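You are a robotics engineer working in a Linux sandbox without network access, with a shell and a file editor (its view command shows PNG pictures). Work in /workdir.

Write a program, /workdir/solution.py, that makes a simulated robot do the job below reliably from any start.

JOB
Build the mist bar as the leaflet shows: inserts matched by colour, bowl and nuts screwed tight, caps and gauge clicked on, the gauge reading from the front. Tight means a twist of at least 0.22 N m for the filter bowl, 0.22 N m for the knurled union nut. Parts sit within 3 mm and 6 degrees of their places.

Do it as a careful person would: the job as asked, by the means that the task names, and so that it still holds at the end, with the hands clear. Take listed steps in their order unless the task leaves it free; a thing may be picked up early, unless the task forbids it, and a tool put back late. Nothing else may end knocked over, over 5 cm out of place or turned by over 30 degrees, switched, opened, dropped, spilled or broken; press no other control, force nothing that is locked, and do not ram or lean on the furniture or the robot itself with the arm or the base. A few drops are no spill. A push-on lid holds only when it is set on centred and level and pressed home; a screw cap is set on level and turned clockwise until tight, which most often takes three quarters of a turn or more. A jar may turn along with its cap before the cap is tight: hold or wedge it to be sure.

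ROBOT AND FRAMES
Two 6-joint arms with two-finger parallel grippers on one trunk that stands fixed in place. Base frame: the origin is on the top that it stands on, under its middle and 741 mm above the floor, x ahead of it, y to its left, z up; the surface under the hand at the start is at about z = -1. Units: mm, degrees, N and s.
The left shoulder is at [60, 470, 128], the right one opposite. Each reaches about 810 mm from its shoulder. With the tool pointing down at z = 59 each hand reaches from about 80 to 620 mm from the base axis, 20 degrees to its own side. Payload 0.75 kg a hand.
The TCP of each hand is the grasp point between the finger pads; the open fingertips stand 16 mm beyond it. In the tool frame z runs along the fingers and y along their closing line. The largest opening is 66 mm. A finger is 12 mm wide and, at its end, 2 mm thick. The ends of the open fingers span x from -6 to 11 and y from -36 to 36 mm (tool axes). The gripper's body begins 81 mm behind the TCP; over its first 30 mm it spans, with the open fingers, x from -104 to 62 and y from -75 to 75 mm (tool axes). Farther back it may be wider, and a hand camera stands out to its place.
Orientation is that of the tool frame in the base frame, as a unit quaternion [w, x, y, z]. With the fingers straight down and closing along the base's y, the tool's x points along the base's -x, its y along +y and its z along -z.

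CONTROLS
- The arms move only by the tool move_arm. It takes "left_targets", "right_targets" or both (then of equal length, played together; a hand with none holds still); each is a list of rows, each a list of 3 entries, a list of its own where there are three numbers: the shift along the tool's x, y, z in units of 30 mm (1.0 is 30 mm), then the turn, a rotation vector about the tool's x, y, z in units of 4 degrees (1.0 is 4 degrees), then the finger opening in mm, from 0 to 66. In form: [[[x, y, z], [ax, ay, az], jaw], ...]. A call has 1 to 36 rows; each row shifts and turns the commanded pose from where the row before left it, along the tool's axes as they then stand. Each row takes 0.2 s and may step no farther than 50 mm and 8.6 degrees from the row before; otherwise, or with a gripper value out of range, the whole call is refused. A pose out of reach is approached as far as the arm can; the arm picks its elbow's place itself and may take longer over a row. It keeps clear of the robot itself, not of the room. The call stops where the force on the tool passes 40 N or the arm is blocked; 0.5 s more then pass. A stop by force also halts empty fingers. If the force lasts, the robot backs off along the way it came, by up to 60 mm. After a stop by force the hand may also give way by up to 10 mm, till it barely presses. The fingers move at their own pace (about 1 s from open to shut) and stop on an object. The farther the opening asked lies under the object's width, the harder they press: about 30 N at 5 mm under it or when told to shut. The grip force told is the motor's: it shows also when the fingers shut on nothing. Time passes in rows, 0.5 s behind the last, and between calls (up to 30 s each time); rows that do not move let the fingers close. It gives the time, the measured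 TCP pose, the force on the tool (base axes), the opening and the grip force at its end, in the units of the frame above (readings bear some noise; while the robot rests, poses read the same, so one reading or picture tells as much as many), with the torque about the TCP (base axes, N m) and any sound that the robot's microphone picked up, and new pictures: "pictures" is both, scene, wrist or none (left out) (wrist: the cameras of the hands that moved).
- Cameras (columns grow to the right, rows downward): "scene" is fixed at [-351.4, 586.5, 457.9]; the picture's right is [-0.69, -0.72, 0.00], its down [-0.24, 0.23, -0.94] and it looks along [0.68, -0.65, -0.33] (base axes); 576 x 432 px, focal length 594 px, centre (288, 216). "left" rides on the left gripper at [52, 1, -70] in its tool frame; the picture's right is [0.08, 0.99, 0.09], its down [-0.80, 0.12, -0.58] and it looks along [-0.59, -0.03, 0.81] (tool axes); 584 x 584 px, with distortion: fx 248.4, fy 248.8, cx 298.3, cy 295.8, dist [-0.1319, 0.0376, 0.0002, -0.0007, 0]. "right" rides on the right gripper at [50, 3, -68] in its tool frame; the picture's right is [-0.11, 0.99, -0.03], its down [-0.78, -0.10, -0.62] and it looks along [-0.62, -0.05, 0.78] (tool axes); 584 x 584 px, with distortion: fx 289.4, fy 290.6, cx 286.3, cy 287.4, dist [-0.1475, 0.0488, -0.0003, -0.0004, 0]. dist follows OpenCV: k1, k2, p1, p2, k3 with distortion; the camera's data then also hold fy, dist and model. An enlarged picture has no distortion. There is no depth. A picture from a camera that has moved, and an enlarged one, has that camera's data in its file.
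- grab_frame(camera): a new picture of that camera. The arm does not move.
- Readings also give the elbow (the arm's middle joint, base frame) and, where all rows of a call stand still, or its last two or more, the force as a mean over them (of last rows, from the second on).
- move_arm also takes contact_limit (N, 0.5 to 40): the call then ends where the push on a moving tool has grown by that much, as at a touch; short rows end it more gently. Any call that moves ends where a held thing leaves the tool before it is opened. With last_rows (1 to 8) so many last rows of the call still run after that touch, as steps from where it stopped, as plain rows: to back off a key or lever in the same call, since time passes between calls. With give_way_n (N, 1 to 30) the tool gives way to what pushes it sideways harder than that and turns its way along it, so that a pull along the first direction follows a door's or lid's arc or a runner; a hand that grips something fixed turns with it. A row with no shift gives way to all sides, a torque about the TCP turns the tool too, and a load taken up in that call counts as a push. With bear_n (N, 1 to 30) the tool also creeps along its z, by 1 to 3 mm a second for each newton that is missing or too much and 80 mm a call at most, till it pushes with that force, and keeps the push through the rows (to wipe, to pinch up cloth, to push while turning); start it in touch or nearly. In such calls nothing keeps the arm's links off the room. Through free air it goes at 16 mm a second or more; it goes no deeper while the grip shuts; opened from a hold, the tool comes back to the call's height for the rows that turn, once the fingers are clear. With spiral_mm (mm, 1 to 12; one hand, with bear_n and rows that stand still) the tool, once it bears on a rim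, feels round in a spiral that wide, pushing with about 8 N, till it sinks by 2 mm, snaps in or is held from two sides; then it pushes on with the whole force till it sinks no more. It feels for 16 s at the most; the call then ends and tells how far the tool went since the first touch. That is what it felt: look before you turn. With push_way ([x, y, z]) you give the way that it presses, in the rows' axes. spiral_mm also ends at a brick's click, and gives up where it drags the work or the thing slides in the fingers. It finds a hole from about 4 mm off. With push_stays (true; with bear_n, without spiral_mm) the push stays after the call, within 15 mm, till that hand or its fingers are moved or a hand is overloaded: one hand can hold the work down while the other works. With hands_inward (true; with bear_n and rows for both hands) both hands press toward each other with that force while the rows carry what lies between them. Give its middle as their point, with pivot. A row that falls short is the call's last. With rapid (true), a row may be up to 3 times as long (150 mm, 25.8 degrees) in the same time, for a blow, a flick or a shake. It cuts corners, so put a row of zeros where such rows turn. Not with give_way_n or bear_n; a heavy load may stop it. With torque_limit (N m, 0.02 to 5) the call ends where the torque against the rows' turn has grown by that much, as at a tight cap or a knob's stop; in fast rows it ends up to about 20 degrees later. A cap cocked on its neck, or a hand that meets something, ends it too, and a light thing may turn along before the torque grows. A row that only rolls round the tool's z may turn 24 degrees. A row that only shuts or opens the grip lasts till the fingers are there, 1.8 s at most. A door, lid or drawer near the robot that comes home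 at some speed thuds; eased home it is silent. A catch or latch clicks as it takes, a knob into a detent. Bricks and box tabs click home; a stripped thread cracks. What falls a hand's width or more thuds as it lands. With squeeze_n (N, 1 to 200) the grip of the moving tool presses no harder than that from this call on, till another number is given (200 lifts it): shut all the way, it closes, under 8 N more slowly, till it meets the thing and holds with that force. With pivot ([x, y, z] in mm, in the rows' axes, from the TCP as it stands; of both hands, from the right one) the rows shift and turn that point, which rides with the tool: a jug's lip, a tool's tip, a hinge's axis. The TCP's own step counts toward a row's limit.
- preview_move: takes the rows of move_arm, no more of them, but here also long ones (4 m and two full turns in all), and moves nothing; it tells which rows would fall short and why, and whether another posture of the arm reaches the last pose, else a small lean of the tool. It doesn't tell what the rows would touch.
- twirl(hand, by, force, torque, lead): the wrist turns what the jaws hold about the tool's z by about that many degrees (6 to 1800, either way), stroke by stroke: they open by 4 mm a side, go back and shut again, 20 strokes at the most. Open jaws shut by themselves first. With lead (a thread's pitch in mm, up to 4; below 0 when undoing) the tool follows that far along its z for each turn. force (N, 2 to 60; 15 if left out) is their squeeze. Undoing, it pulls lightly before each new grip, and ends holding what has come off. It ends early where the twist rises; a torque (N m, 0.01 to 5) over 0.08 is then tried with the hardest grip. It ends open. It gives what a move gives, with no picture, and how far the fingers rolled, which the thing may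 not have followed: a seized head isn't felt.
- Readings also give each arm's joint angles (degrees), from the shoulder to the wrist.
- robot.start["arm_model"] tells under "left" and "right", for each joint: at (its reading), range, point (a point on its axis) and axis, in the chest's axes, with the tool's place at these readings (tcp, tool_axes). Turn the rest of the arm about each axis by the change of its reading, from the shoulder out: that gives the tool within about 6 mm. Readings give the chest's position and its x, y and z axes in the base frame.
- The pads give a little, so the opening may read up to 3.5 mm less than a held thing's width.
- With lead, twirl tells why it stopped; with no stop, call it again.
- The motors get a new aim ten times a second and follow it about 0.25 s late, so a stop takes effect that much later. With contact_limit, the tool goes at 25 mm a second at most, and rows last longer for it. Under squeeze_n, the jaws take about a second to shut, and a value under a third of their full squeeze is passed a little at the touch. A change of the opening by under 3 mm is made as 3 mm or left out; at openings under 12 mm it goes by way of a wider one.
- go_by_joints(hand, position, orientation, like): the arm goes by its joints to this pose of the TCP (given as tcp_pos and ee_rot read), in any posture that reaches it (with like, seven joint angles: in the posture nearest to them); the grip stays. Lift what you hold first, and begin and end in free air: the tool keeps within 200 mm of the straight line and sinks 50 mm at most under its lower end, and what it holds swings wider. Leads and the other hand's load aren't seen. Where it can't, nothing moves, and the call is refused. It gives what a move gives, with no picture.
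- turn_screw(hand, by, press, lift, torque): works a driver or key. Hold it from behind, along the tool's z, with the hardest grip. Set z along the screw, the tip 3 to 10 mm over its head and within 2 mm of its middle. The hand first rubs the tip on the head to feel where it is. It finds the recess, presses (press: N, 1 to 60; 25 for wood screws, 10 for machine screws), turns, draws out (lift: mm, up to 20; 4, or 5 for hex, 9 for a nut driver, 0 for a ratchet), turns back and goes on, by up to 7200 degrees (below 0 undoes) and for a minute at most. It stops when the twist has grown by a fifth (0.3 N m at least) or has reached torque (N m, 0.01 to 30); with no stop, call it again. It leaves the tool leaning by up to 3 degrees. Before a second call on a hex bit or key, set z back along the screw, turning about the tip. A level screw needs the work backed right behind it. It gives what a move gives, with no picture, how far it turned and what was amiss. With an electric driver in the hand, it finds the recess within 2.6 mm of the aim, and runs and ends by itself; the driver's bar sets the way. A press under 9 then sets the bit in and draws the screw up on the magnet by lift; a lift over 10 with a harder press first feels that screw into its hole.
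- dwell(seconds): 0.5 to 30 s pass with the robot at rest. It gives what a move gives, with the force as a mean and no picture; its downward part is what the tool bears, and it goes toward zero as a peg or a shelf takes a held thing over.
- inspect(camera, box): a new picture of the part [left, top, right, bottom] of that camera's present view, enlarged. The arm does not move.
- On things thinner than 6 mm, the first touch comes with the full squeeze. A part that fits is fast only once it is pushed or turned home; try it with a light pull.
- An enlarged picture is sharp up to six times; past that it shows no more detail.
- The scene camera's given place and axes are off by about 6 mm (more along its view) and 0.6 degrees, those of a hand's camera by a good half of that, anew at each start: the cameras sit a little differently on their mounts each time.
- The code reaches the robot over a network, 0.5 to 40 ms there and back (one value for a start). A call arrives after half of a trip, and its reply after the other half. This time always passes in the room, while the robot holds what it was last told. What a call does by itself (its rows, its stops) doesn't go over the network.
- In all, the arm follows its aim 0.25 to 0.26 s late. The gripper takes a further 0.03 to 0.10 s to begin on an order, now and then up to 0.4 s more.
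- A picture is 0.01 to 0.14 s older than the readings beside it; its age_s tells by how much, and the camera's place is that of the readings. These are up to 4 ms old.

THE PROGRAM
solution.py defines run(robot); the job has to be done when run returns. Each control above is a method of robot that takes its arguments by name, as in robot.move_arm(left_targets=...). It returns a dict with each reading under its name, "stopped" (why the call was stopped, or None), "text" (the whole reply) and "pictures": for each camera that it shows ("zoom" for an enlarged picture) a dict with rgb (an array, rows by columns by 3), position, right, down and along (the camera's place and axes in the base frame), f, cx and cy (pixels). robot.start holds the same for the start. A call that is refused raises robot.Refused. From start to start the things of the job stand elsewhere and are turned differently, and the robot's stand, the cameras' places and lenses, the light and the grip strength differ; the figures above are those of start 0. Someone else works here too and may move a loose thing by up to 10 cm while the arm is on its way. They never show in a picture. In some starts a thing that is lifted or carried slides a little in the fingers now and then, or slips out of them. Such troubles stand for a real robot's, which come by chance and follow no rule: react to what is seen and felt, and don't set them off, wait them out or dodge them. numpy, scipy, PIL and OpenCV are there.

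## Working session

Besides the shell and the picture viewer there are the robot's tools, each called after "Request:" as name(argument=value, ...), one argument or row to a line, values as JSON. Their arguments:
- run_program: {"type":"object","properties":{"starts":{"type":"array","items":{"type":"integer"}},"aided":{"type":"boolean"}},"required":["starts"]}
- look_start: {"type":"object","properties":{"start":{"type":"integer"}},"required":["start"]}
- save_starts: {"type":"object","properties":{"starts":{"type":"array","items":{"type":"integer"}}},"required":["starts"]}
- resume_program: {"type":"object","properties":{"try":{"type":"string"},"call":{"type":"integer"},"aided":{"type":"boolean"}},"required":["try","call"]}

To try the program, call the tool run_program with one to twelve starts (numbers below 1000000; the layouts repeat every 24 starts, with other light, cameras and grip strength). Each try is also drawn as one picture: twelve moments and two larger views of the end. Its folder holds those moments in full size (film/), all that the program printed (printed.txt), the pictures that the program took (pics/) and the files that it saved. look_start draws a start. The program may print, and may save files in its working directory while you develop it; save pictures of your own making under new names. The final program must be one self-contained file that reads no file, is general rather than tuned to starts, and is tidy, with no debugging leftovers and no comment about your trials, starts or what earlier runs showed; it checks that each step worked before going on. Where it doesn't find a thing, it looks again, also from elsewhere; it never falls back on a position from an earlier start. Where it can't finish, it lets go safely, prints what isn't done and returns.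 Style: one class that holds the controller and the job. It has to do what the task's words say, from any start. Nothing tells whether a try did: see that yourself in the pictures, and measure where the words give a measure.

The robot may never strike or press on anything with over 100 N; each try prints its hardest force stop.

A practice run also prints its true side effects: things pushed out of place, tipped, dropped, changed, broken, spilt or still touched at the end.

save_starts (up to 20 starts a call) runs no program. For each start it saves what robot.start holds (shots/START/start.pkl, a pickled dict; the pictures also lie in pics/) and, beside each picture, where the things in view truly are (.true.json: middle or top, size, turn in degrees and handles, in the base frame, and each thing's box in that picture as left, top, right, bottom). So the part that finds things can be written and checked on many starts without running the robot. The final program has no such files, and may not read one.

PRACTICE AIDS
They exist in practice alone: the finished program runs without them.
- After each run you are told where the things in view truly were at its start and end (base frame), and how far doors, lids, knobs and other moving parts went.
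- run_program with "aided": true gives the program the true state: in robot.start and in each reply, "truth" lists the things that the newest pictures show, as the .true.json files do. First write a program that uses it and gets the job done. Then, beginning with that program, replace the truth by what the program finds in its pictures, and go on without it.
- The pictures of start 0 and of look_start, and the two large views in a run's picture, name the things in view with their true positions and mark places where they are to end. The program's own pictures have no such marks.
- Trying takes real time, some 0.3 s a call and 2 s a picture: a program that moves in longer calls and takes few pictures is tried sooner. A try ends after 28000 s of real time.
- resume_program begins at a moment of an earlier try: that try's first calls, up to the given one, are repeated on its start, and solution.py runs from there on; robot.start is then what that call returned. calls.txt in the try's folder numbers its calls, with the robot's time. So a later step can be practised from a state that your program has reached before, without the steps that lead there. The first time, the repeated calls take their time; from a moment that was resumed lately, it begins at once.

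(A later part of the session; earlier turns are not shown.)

```bash
cd /workdir && ls && wc -l src/* && ls runs | tail -20
```

```text
__pycache__
build.sh
dev.py
exp
mist.py
pics
runs
shots
solution.py
src
start0
state
tools
viz
    63 src/00_head.py
    19 src/05_shapes.py
    49 src/07_bench.py
   111 src/10_math.py
    86 src/20_shape.py
   238 src/30_motion.py
   124 src/40_calib.py
   130 src/50_outline.py
   281 src/60_search.py
   212 src/70_plan.py
   438 src/80_handle.py
   157 src/90_job.py
  1908 total
066_start118
066_start119
066_start120
066_start121
066_start122
067_start112
068_start112
069_start123
069_start124
069_start125
070_start126
070_start127
070_start128
070_start129
071_start127
072_start128
073_start130
073_start131
073_start132
073_start133
```

```bash
cd /workdir && cat src/90_job*
```

```text
    # ------------------------------------------------------------------ the job

    def steps_left(self):
        """The leaflet's steps that are still to be done, in its order: each a kind of part and its neck."""
        filter_neck, socket, *ports = self.necks
        steps = [(kind, filter_neck) for kind in ("seal", "screen", "bowl")]
        steps += [(kind, port) for kind in ("insert", "riser", "nut", "cap") for port in ports] + [("gauge", socket)]
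        return [(kind, neck) for kind, neck in steps if all(part.kind != kind for part in neck.parts)]

    def parts_for(self, kind, neck):
        """The loose parts of a kind that may go on a neck; an insert has to match the colour of its ring."""
        return [part for part in self.parts
                if part.kind == kind and part.neck is None and (kind != "insert" or part.tone == neck.tone)]

    def choose_part(self, kind, neck):
        """That one of like parts which leaves the least to be handed over."""
        necks = [other for needed, other in self.steps_left() if needed == kind]

        def strain(part, neck):
            reach = min(max(np.linalg.norm(thing.pose[:2, 3] - arm.shoulder[:2]) for thing in (part, neck))
                        for arm in self.arms.values())
            way = np.linalg.norm(part.pose[:2, 3] - neck.pose[:2, 3])
            return np.clip(reach, 520, 640) + 0.01 * way - 500 * (way < 15)

        return min(permutations(self.parts_for(kind, neck)), key=lambda order: sum(map(strain, order, necks)))[0]

    def stand_bowl_up(self):
        """A bowl that lies on its side would roll away at a touch of its board."""
        for bowl in 3 * self.parts_for("bowl", self.necks[0]):
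            self.search("bowl")
            if abs(bowl.pose[2, 2]) < 0.5:
                move = self.approach(bowl, self.necks[0])
                self.pick(bowl, move)
                if move.last:
                    self.put_aside(move.arm)
                else:
                    self.set_down(move.arm, move.goal)

    def do_step(self, kind, neck):
        self.stand_bowl_up()
        self.search(kind)
        part = self.choose_part(kind, neck)
        for _ in range(5):
            move = self.approach(part, neck)
            if self.in_line(part, neck) and not part.stuck:
                break
            self.pick(part, move)
            if move.last:
                self.mount(move.arm, neck, move.goal)
                break
            self.set_down(move.arm, move.goal)
        else:
            raise RuntimeError(f"the {kind} can't be brought into a good grip")
        self.send_home(move.arm, part, neck)
        if HANDLING[kind].tight:
            self.screw(move.arm, part, neck)
        if kind == "gauge" and angle_between(part.pose[:3, 0], self.seat_of(part, neck)[:3, 0]) > 4.5 * DEG:
            part.stuck = True
            raise RuntimeError("the gauge doesn't read from the front")
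        part.neck = neck
        neck.parts.append(part)

    def put_aside(self, arm):
        """Set the held part down on a bare spot: standing if the grip allows that, else as it can rest."""
        part = arm.load
        self.lift_load(arm)
        part.pose = self.tool(arm) @ arm.grip
        hang = angle_between(part.pose[:3, 2], UP)
        spin = frame((about_z(np.arctan2(*part.pose[1::-1, 2])) @ about_y(hang)).T @ part.pose[:3, :3])
        obstacles, best = self.obstacles(), Record(cost=np.inf)
        for tilt, yaw, spot in product(np.array(RESTS[part.kind]) * DEG, SPINS[::3], self.free_spots(part)):
            goal = self.resting(part.kind, part.tone, tilt, yaw, spot).pose @ spin
            cost = self.awkwardness(arm, self.carrying(arm, goal), self.width(part) + 9, 30, obstacles)
            cost = min(cost + 40 * (tilt > 0), 300) + abs(tilt - hang)
            if cost < best.cost:
                best = Record(cost=cost, goal=goal)
        self.set_down(arm, best.goal, measured=False)

    def free_hands(self):
        """Put down what is held, and lift the hands off the work."""
        for arm in self.arms.values():
            if arm.load:
                self.put_aside(arm)
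            elif self.tool(arm)[2, 3] < 170:
                self.let_go(arm, 60)

    def shows_on(self, part, neck):
        """Whether a part shows on a neck in one of three slanting views."""
        for sway in (20, -20, 30):
            arm = self.point_at(self.middle(part), 120, 0, sway)
            if self.fit_on_neck(part, neck, self.measure_neck(arm, neck, part)):
                return True
        return False

    def check_neck(self, kind, neck):
        """See what is on a neck: the part that was to go there, or else those before it. What isn't there is forgotten."""
        fitted = neck.parts
        strays = [part for part in self.parts_for(kind, neck) if part.pose is None or self.is_over(part, neck)]
        for count, part in list(enumerate(fitted + strays[:1]))[::-1]:
            neck.parts, part.neck = fitted[:count], None
            part.pose = self.seat_of(part, neck) if part.pose is None else part.pose
            if self.shows_on(part, neck):
                if count < len(fitted) and self.in_line(part, neck):
                    neck.parts, part.neck = fitted[:count + 1], neck
                return
            self.forget(part)

    def recover(self, kind, neck, lost):
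        """Make a fresh start after a setback. A part that isn't found on the bench may have fallen onto any neck."""
        near = any(np.linalg.norm((self.tool(arm) - neck.pose)[:2, 3]) < 60 for arm in self.arms.values())
        self.free_hands()
        for needed, other in self.steps_left():
            if needed == kind and (lost or near and other is neck):
                self.check_neck(kind, other)

    def assemble(self):
        """Work through the steps, and take one up again after a setback unless it has had too many."""
        setbacks, trouble = Counter(), None
        while self.steps_left():
            try:
                if trouble:
                    self.recover(*trouble)
                trouble, (kind, neck) = None, self.steps_left()[0]
                self.do_step(kind, neck)
            except Exception as setback:
                print("Setback:", setback)
                lost = isinstance(setback, LookupError)
                trouble = kind, neck, lost
                setbacks[kind, id(neck)] += 4 if lost else 1
                if setbacks[kind, id(neck)] > 9:
                    raise

    def withdraw(self):
        """Let go of everything and take the hands away from the work."""
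        for _ in range(3):
            try:
                self.free_hands()
                for arm in sorted(self.arms.values(), key=lambda arm: self.tool(arm)[2, 3]):
                    self.park(arm)
                return
            except Exception as setback:
                print("Setback:", setback)

    def build(self):
        try:
            self.survey()
            self.assemble()
            print("The mist bar is built.")
        except Exception as trouble:
            left = [kind for kind, _ in self.steps_left()] if self.necks else list(TONES)
            print(f"Given up: {trouble}. Not fitted: {', '.join(left)}.")
        self.withdraw()


def run(robot):
    MistBarBuilder(robot).build()
```

```bash
cd /workdir && cat src/80_handle*
```

```text
    # ------------------------------------------------------------------ close looks

    def look(self, arm, things, margin):
        """An enlarged picture of things, with some room around them."""
        angles = np.arange(8) * np.pi / 4
        view = self.snap(arm, np.vstack([
            carried(thing.pose, circle(self.radius(thing) + margin, level, angles)) for thing in things
            for level in (SHAPES[thing.kind][0][1] * self.scale - margin, self.height(thing) + margin)]))
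        if arm.load and arm.load is not things[0]:
            view.held = [Record(kind=arm.load.kind, pose=view.tool @ arm.grip)]
        return view

    def neighbours(self, thing):
        """What stands near enough to hide some of a thing."""
        return [other for other in self.placed()
                if other is not thing and np.linalg.norm(other.pose[:2, 3] - thing.pose[:2, 3]) < 80]

    @staticmethod
    def sure(part):
        """The score from which a part counts as seen from close by; a dark nut shows poorly."""
        return SURE - (0.1 if part.kind == "nut" else 0.02)

    def forget(self, part):
        """Forget a part's place, so that it is looked for again."""
        self.misses.append((part.kind, self.middle(part)))
        part.pose = None

    def lose(self, part, why):
        self.forget(part)
        raise RuntimeError(f"the {part.kind} {why}")

    def lose_load(self, arm):
        part, arm.load = arm.load, None
        part.pose = self.tool(arm) @ arm.grip
        self.lose(part, "slipped out of the fingers")

    def colours(self, view, thing, points, hiding=()):
        """The colours at those of a thing's points that a view shows, and which these are."""
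        points = carried(thing.pose, points * self.scale)
        seen = self.in_sight(view, points, [thing, *hiding])
        column, row = project(view, points[seen]).round().astype(int).T
        return view.rgb[row, column].astype(float), seen

    def read_needle(self, view, gauge):
        """Turn a gauge's pose so that its x runs along the red needle. Returns whether the needle shows."""
        angles, radii = np.arange(360) * DEG, np.linspace(5, 12, 15)
        colours, seen = self.colours(view, gauge, circle(radii, 38, angles[:, None]).reshape(-1, 3))
        redness = np.zeros(len(seen))
        redness[seen] = colours[:, 0] - colours[:, 1]
        redness[seen] -= np.median(redness[seen]) if seen.any() else 0
        redness = redness.reshape(len(angles), -1).mean(1)
        if redness.max() < 12:
            return False
        weights = np.maximum(0, redness - redness.max() / 2) * (np.abs(wrapped(angles - angles[redness.argmax()])) < 0.4)
        gauge.pose = gauge.pose @ frame(about_z(np.angle(weights @ np.exp(1j * angles))))
        return True

    def leaning(self, part):
        """Trials for a part that may lean on something, to any side."""
        middle, freedom = frame(part.pose[:3, :3], self.middle(part)), freedoms((4, 4, 4), (0.1, 0.1, 0), axes=part.pose)
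        return [(middle @ frame(turn(tilt)) @ inverse(middle) @ part.pose, freedom, 10, 0.14)
                for tilt in circle(18 * DEG, 0, np.arange(6) * np.pi / 3)]

    def locate(self, arm, part):
        """Measure a loose part from close by, trying it both ways round."""
        middle, flipped = frame(origin=self.middle(part)), part.pose @ frame(about_y(np.pi), UP * self.height(part))
        if abs(part.pose[2, 2]) < 0.1:
            flipped = middle @ frame(about_z(np.pi)) @ inverse(middle) @ part.pose
        freedom = self.resting_freedom(part, (5, 5, 2), 0.12, 0.01)
        trials = [(part.pose, freedom, 10, 0), (flipped, freedom, 10, 0.03)][:1 if part.kind in ("seal", "screen") else 2]
        if not self.refit(part, self.look(arm, [part], 14), trials + self.leaning(part), self.sure(part)):
            self.lose(part, "isn't where it was seen")

    def has_colour(self, view, part, hiding):
        """Whether a coloured part's place shows its colour, as its outline alone may also suit something else."""
        if part.tone not in HUES:
            return True
        colours = self.colours(view, part, skin(part.kind), hiding)[0]
        return len(colours) > 0 and tone_of(HUES[part.tone], colours[None]).mean() > 0.12

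    def is_darker(self, view, nut, riser):
        """Whether a nut's place is clearly darker than its riser, as its outline also suits the bare port."""
        dark, light = (np.median(self.colours(view, part, skin(part.kind), [other])[0].max(1))
                       for part, other in permutations((nut, riser)))
        return dark < 0.68 * light

    def refit(self, part, view, trials, least):
        """Fit a part to a view in several trials, each a pose to start from, a freedom, a reach and a handicap by which
        it has to beat the others. The far-fetched ones are left out if an early one is good. Returns whether it shows."""
        best, hiding = least, self.neighbours(part)
        for pose, freedom, reach, handicap in trials:
            if handicap > 0.1 and best > least + 0.12:
                break
            guess = Record(kind=part.kind, tone=part.tone, pose=pose)
            worth = self.fit([guess], [view], freedom, (reach, min(reach, 3.5), 1.3), hiding) - handicap
            if worth > best and self.has_colour(view, guess, hiding):
                best, part.pose = worth, guess.pose
        if part.kind == "gauge":
            self.read_needle(view, part)
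        return best > least

    def measure_grip(self, arm, doubt=0.15):
        """Measure how the held part sits between the fingers, where it may have slid or swung."""
        part = arm.load
        part.pose = self.tool(arm) @ arm.grip
        view = self.look(arm, [part], 9)
        freedom = freedoms((1.5, 0.7, 1.5), (1.5 * DEG, 4 * DEG, 0), axes=view.tool)
        pinch = view.tool @ frame(origin=PINCH)
        trials = [(part.pose, size * freedom, max(1.2, 4 * size), handicap)
                  for size, handicap in ((doubt, 0), (1.2, 0.04), (3, 0.08))]
        trials += [(pinch @ frame(about_y(swung * DEG), UP * slid) @ inverse(pinch) @ part.pose, 2 * freedom, 8, 0.12)
                   for slid, swung in product((0, 7), (0, 20, -20, 45, -45))]
        if not self.refit(part, view, trials, self.sure(part)):
            if self.opening(arm) < max(1.5, self.width(part) - 6):
                self.lose_load(arm)
            raise RuntimeError(f"the {part.kind} can't be made out between the fingers")
        before, arm.grip = arm.grip, inverse(view.tool) @ part.pose
        if np.linalg.norm(turn_of(inverse(before) @ arm.grip)) > 11 * DEG:
            raise RuntimeError(f"the {part.kind} doesn't sit between the fingers as planned")

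    def measure_neck(self, arm, neck, *more):
        """Measure a neck together with what is on it. Returns the view, which notes whether they showed."""
        stack = [neck, *neck.parts, *more]
        view, guesses = self.look(arm, stack, 8), [Record(kind=thing.kind, pose=thing.pose) for thing in stack]
        view.shows_neck = self.fit(guesses, [view], freedoms((1.5, 1.5, 0.5)), (5, 3, 1.5)) > SURE - 0.1
        for thing, guess in zip(stack, guesses) if view.shows_neck else ():
            thing.pose = guess.pose
        return view

    def fit_on_neck(self, part, neck, view):
        """Whether a view shows a part on its neck: where it is expected, or else higher, lower or askew."""
        how, freedom = HANDLING[part.kind], freedoms((1.5, 1.5, 3), (5 * DEG, 5 * DEG, 0))
        levels = np.arange(how.tight or how.seat, how.meets[0] + 4, 7) * self.scale
        trials = [(part.pose, freedoms((0.7, 0.7, 2), (DEG, DEG, 0)), 6, 0), (part.pose, freedom, 8, 0.08)]
        trials += [(neck.pose @ frame(turn(tilt), UP * level), freedom, 8, 0.14)
                   for tilt in [0 * UP, *circle(16 * DEG, 0, np.arange(6) * np.pi / 3)] for level in levels]
        shows = self.refit(part, view, trials, self.sure(part))
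        return shows and (part.kind != "nut" or self.is_darker(view, part, neck.parts[-1]))

    def is_over(self, part, thing, distance=20):
        return np.linalg.norm(self.middle(part)[:2] - thing.pose[:2, 3]) < distance

    def in_line(self, part, neck):
        """Whether a part stands upright on its neck's axis, at least as low as where it meets it."""
        return (self.is_over(part, neck, 3) and part.pose[2, 2] > np.cos(6 * DEG)
                and self.level(part, neck) < HANDLING[part.kind].meets[-1] + 3)

    def at_level(self, neck, level):
        return shifted(neck.pose, UP * level * self.scale)

    def level(self, part, neck):
        """The height of a part's foot over the bench, at nominal size."""
        return (part.pose[2, 3] - neck.pose[2, 3]) / self.scale

    def measure_thread(self, part, neck, view):
        """Put a threaded part at the level where it suits a view best as one body with its neck."""
        def score(level):
            pair = [Record(kind=neck.kind, pose=neck.pose), Record(kind=part.kind, pose=self.at_level(neck, level))]
            return self.fit(pair, [view], freedoms((1.5, 1.5, 0.5)), (4, 1.5), neck.parts)

        levels = np.arange(HANDLING[part.kind].tight - 3, HANDLING[part.kind].seat + 7)
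        scores = np.array([score(level) for level in levels])
        part.pose = self.at_level(neck, np.average(levels, weights=np.maximum(0, scores - scores.max() + 0.04)))

    def measure_fitted(self, arm, part, neck):
        """See that a part stands on its neck, and measure its level there."""
        how = HANDLING[part.kind]
        self.set_jaw(arm, 2 * self.radius(part) + 16)
        view = self.look(arm, [part], 14)
        if not self.fit_on_neck(part, neck, view):
            self.lose(part, "isn't on its seat")
        if how.tight and self.is_over(part, neck, 6) and self.level(part, neck) < how.seat + 7:
            self.measure_thread(part, neck, view)
        if not self.in_line(part, neck):
            raise RuntimeError(f"the {part.kind} sits askew")
        return self.level(part, neck)

    # ------------------------------------------------------------------ handling

    def press(self, arm, goal, force, depth=np.inf, beyond=3.0):
        """Lower the tool to a pose or a little beyond it, pushing harder as it meets resistance: gently at first,
        and with up to a force over the last part of the way. A click ends it. Returns the way left."""
        def above(height):
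            return self.motors_for(arm, shifted(goal, UP * height))

        if np.linalg.norm(self.miss(arm, goal)[:2]) > 8:
            self.held_up(arm, goal)
        give = arm_jacobian(arm.shoulder, above(0), goal[:3, 3])[2] / STIFFNESS
        band, downward = self.friction(arm, above(0)), (above(-3) - above(0)) / (0.08 * DEG)
        lead = np.clip(np.clip(arm.aim - self.joints(arm), -band, band) + band * downward, -band, band)
        push, stalls = 0.0, 0
        left = target = self.tool(arm)[2, 3] - goal[2, 3]
        for _ in range(40):
            lead += (0.1 if stalls else 0.4) * (above(left) - self.joints(arm))
            target = min(target, left - np.clip(left + 1, 0, 3))
            aim = above(target) + lead - give * push
            stopped = self.play(arm, [(arm.aim + aim) / 2, aim], free=False)
            before, left = left, self.tool(arm)[2, 3] - goal[2, 3]
            stalls = stalls + 1 if before - left < 0.8 else 0
            most = force if left < depth else min(force, GENTLE)
            blocked = stalls >= 2 and (self.push_on(arm) > most + 4 or push > most + 10)
            if stopped or self.clicked or blocked or left < -beyond or self.push_on(arm) > 36:
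                break
            push += (3 if most <= GENTLE else 4.5) if stalls else -min(push, 2.0) * (before - left > 4)
        self.ease_off(arm)
        return left

    def ease_off(self, arm):
        """Stop pushing, by aiming the motors at where they stand."""
        self.play(arm, np.linspace(arm.aim, self.joints(arm), 3), free=False)

    def miss(self, arm, tool):
        """How far the point between the pads is from where a tool pose has it."""
        return carried(self.tool(arm), PINCH) - carried(tool, PINCH)

    def reach_down(self, arm, tool, rise):
        """Come down onto a tool pose from some way above it."""
        self.glide(arm, self.backed(tool, rise))
        self.settle(arm, self.backed(tool, rise), across=1.5, along=4)
        self.glide(arm, tool, 7)
        self.settle(arm, tool, PINCH, across=0.8, along=1.0, tries=5)
        if np.linalg.norm(self.miss(arm, tool)) > 5:
            self.held_up(arm, tool)
        if self.push_on(arm) > 10:
            self.ease_off(arm)

    def close_on(self, arm, part):
        arm.jaw = 0.0
        self.play(arm, [arm.aim], free=False, squeeze_n=HANDLING[part.kind].squeeze)
        if not self.holds(arm, part):
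            self.lose(part, "isn't felt between the fingers")

    def let_go(self, arm, rise):
        """Open the fingers a little and lift them off what they held."""
        if arm.load:
            arm.load.pose, arm.load = self.tool(arm) @ arm.grip, None
        if arm.jaw == 0:
            self.set_jaw(arm, max(14.0, self.opening(arm) + 9))
        self.rise(arm, rise)

    def rise(self, arm, distance):
        """Lift the tool, as far as the arm reaches."""
        tool = self.tool(arm)
        path = self.line(arm, tool, self.backed(tool, distance), 8) if distance > 3 else []
        self.follow(arm, [q for q in path if self.in_range(q, -4 * DEG)])

    def lift_load(self, arm):
        """Lift the held part off the bench, and off whatever it is threaded on."""
        part = arm.load
        part.pose = self.tool(arm) @ arm.grip
        tops = [thing.pose[2, 3] + self.height(thing) for thing in self.placed() if self.is_over(part, thing)]
        self.rise(arm, max([45] + [top + 12 - part.pose[2, 3] for top in tops]))

    def approach(self, part, neck):
        """Bring a hand over a loose part and locate it from there. Returns the move that is to be made with it."""
        for _ in range(4):
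            move, before = self.plan_move(part, neck), part.pose
            move.arm.jaw = min(66.0, self.width(part) + 30)
            self.travel(move.arm, self.backed(before @ inverse(move.grip), 55))
            self.locate(move.arm, part)
            change = inverse(before) @ part.pose
            if np.linalg.norm(change[:3, 3]) < 6 and np.linalg.norm(turn_of(change)) < 8 * DEG:
                return move
        raise RuntimeError(f"the {part.kind} doesn't keep still")

    def pick(self, part, move):
        arm, tool = move.arm, part.pose @ inverse(move.grip)
        jaws = np.minimum(66, self.width(part) + np.array([9] if part.kind == "seal" else [22, 14, 8]))
        q, obstacles = self.motors_for(arm, tool), self.obstacles(but=part)
        rooms = np.array([self.clearance(arm, q, jaw, obstacles) for jaw in jaws])
        self.set_jaw(arm, jaws[np.argmax(rooms >= min(2.0, rooms.max()))])
        self.reach_down(arm, tool, 12 if part.kind in ("seal", "insert") else 24)
        self.close_on(arm, part)
        self.clicked = part.stuck = False
        arm.load, arm.grip = part, inverse(self.tool(arm)) @ part.pose
        arm.grip[1, 3] = move.grip[1, 3]
        self.lift_load(arm)
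        self.measure_grip(arm, doubt=1)

    def carrying(self, arm, goal):
        """The tool pose that brings the held part to a pose."""
        return goal @ inverse(arm.grip)

    def set_down(self, arm, goal, measured=True):
        """Put the held part down on the bench."""
        self.travel(arm, shifted(self.carrying(arm, goal), 35 * UP))
        if measured:
            self.measure_grip(arm)
        tool = self.carrying(arm, goal)
        hover = shifted(tool, (6 if measured else 20) * UP)
        self.glide(arm, hover, 8)
        self.settle(arm, hover, arm.grip[:3, 3], across=2, along=2)
        self.press(arm, tool, GENTLE)
        self.let_go(arm, 50)

    def over_neck(self, arm, neck, goal, level):
        """The tool pose that holds the part's foot at a nominal height on the axis of what stands on a neck."""
        guide = next((part for part in neck.parts if part.kind == "riser" and level > 90), neck).pose
        height = neck.pose[2, 3] + level * self.scale
        return self.carrying(arm, frame(goal[:3, :3], np.r_[carried(guide, UP * (height - guide[2, 3]))[:2], height]))

    def sight_neck(self, arm, neck, goal):
        """Measure a neck with the load swung aside from over it, and then line the load up with it."""
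        def room(pose):
            return self.clearance(arm, self.reachable(arm, pose), self.opening(arm), obstacles, loaded=True)

        top = max(self.level(thing, neck) + self.height(thing) / self.scale for thing in [neck] + neck.parts)
        obstacles, wrist = self.obstacles(), frame(origin=-WRIST_TO_TCP * UP)
        swings = [wrist @ frame(about_y(-angle * DEG)) @ inverse(wrist) for angle in (8, 7, 6)]
        hovers = [self.over_neck(arm, neck, goal, top + lift) for lift in range(20, 110, 10)]
        hover = next((pose for pose in hovers if room(pose @ swings[0]) >= min(8, room(hovers[0]))), hovers[-1])
        for swing in swings:
            self.travel(arm, hover @ swing)
            before, view = neck.pose, self.measure_neck(arm, neck)
            if view.shows_neck and np.linalg.norm((neck.pose - before)[:2, 3]) < 1.2:
                break
        if not view.shows_neck:
            raise RuntimeError(f"the {neck.kind} doesn't look as it should")
        for part in [part for part in neck.parts if part.kind in ("screen", "insert", "riser")][-1:]:
            freedom = freedoms((0.6, 0.6, 0.3), (DEG, DEG, 0))
            if self.fit([part], [view], freedom, (3, 1.2), self.neighbours(part)) < SURE - 0.08:
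                raise RuntimeError(f"the {part.kind} doesn't show on its neck")
        self.measure_grip(arm)
        self.travel(arm, self.over_neck(arm, neck, goal, top + 13))
        self.settle(arm, self.over_neck(arm, neck, goal, top + 11), arm.grip[:3, 3], across=1.5, along=4)

    def pass_onto(self, arm, neck, goal, meet):
        """Lower the held part over the edge that it meets at some height, feeling around if it catches there.
        From the last such edge it goes on to where it is let go."""
        part = arm.load
        how = HANDLING[part.kind]
        end = RELEASE.get(part.kind, how.seat) if meet == how.meets[-1] else meet - 7
        force, beyond = (how.push, 3.0) if end == how.seat else (GENTLE, -1.0)
        for tries, nudge in enumerate(NUDGES):
            if meet == how.meets[0] and tries in (0, 2):
                self.sight_neck(arm, neck, goal)
            hover = shifted(self.over_neck(arm, neck, goal, meet + 4), nudge)
            self.glide(arm, hover, 6)
            if meet == how.meets[0] or tries:
                self.measure_grip(arm)
            hover = shifted(self.over_neck(arm, neck, goal, meet + 3.5), nudge)
            self.settle(arm, hover, arm.grip[:3, 3], across=0.45, along=2)
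            low = shifted(self.over_neck(arm, neck, goal, end), nudge)
            left = self.press(arm, low, force, meet - end - 3, beyond)
            if self.clicked or left < max(3.0, meet - end - 4) or part.kind == "seal":
                return
        raise RuntimeError(f"the {part.kind} catches on its way down")

    def press_home(self, arm, part, seat, force):
        """Press on a part's top with the fingertips."""
        how, rotation = HANDLING[part.kind], self.tool(arm)[:3, :3]
        top = seat[:3, 3] + UP * self.height(part)
        lowest = FINGERTIPS - np.array([np.clip(40 * rotation[2, 0], -3.5, 3.5), 0, 0])
        tool = frame(rotation, top - rotation @ lowest)
        above = shifted(tool, UP * (max(0.0, part.pose[2, 3] - seat[2, 3]) + 5))
        self.glide(arm, shifted(above, 8 * UP), 8)
        self.set_jaw(arm, max(3.0, how.pad * self.scale))
        self.glide(arm, above, 5)
        self.settle(arm, above, lowest, across=0.6)
        part.pose[2, 3] = seat[2, 3] + max(0.0, self.press(arm, tool, force, beyond=5))
        self.rise(arm, 30)

    def mount(self, arm, neck, goal):
        """Set the held part on its neck, push it down and let go of it."""
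        part = arm.load
        how, slides = HANDLING[part.kind], part.kind == "nut"
        for meet in how.meets:
            self.pass_onto(arm, neck, goal, meet)
        self.let_go(arm, self.height(part) - how.pinch + (3 if slides else 18))
        if slides or self.level(part, neck) < how.seat:
            part.pose[:3, 3] = self.seat_of(part, neck)[:3, 3]

    def send_home(self, arm, part, neck):
        """Look at a part on its neck, and press on it, harder each time, till it is down on its seat or has clicked."""
        how = HANDLING[part.kind]
        for force in (24, 27, 30, 32, None) if how.push > 8 else (10, 14, 18, None):
            proud = self.measure_fitted(arm, part, neck) - how.seat
            if self.clicked or proud < (3.8 if how.tight else 2.0) and not (part.kind in CLICKING and force):
                return
            if force:
                self.press_home(arm, part, self.seat_of(part, neck), force)
        part.stuck = True
        raise RuntimeError(f"the {part.kind} doesn't go home")

    def twist_on(self, arm, part):
        """The torque about its axis with which a part resists a clockwise turn."""
        lever = (self.tool(arm)[:3, 3] - part.pose[:3, 3]) / 1000
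        return self.reading[arm.name + "_wrist_torque"][2] + np.cross(lever, self.reading[arm.name + "_force"])[2]

    def holds(self, arm, part):
        return max(1.5, self.width(part) - 4.5) < self.opening(arm) < self.width(part) + 2.5

    def stroke(self, arm, part, neck, tilt, spins, drags):
        """Turn a part clockwise in short steps, and in shorter ones where it resists, till the stroke ends, the twist
        is well beyond tight or the fingers begin to slide off. Returns the last spin and the highest twist."""
        (spin, last), resists, most = spins, False, 0.0
        while most < 1.7 * TIGHT_TORQUE and spin > last + (-5 if resists else 1) * DEG:
            step = 2 * DEG if resists else min(12 * DEG, spin - last)
            level = max(HANDLING[part.kind].tight, self.level(part, neck) - PITCH * step / (2 * np.pi))
            spin, part.pose = spin - step, self.at_level(neck, level)
            tool = self.holding(part, tilt, spin)
            stopped = self.follow(arm, [self.motors_for(arm, tool)], free=False)
            if stopped or np.linalg.norm(self.miss(arm, tool)[:2]) > 4.5 or not self.holds(arm, part):
                break
            twist = self.twist_on(arm, part) - np.median(drags)
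            most = max(most, twist)
            resists = twist > (0.3 if resists else 0.5) * TIGHT_TORQUE or most > TIGHT_TORQUE
            drags += [] if resists else [self.twist_on(arm, part)]
        return spin, most

    def screw(self, arm, part, neck):
        """Turn a part that rests on its thread clockwise, stroke by stroke, till it is tight."""
        how = HANDLING[part.kind]
        part.pose = self.at_level(neck, np.clip(self.level(part, neck), how.tight, how.seat))
        top = max(thing.pose[2, 3] + self.height(thing) for thing in neck.parts + [part]) + 32
        self.rise(arm, top - self.tool(arm)[2, 3])
        arm, tilt, (first, last) = self.plan_strokes(part, arm)
        arm.jaw, twist, drags = self.width(part) + 8, 0.0, [0.06] * 3
        self.travel(arm, self.raised(self.holding(part, tilt, first), top))
        self.reach_down(arm, self.holding(part, tilt, first), 24)
        for _ in range(int(12 * np.pi / (first - last)) + 5):
            self.close_on(arm, part)
            spin, twist = self.stroke(arm, part, neck, tilt, (first, last), drags)
            self.set_jaw(arm, self.width(part) + 8)
            if twist > 1.5 * TIGHT_TORQUE:
                break
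            if np.linalg.norm(self.miss(arm, self.holding(part, tilt, spin))[:2]) > 6:
                raise RuntimeError(f"the fingers slid off the {part.kind}")
            back = [self.holding(part, tilt, spin) for spin in np.arange(first, spin, -7 * DEG)[::-1]]
            self.follow(arm, [self.motors_for(arm, tool) for tool in back])
            self.settle(arm, back[-1], PINCH, across=0.8, along=1.0, tries=4)
        self.rise(arm, 28)
        proud = min(self.level(part, neck) + 1, self.measure_fitted(arm, part, neck)) - how.tight
        self.rise(arm, top - self.tool(arm)[2, 3])
        if twist < 1.5 * TIGHT_TORQUE or proud > 3:
            raise RuntimeError(f"the {part.kind} didn't screw down tight")
        print(f"A {part.kind} is tight at {twist:.2f} N m.")
```

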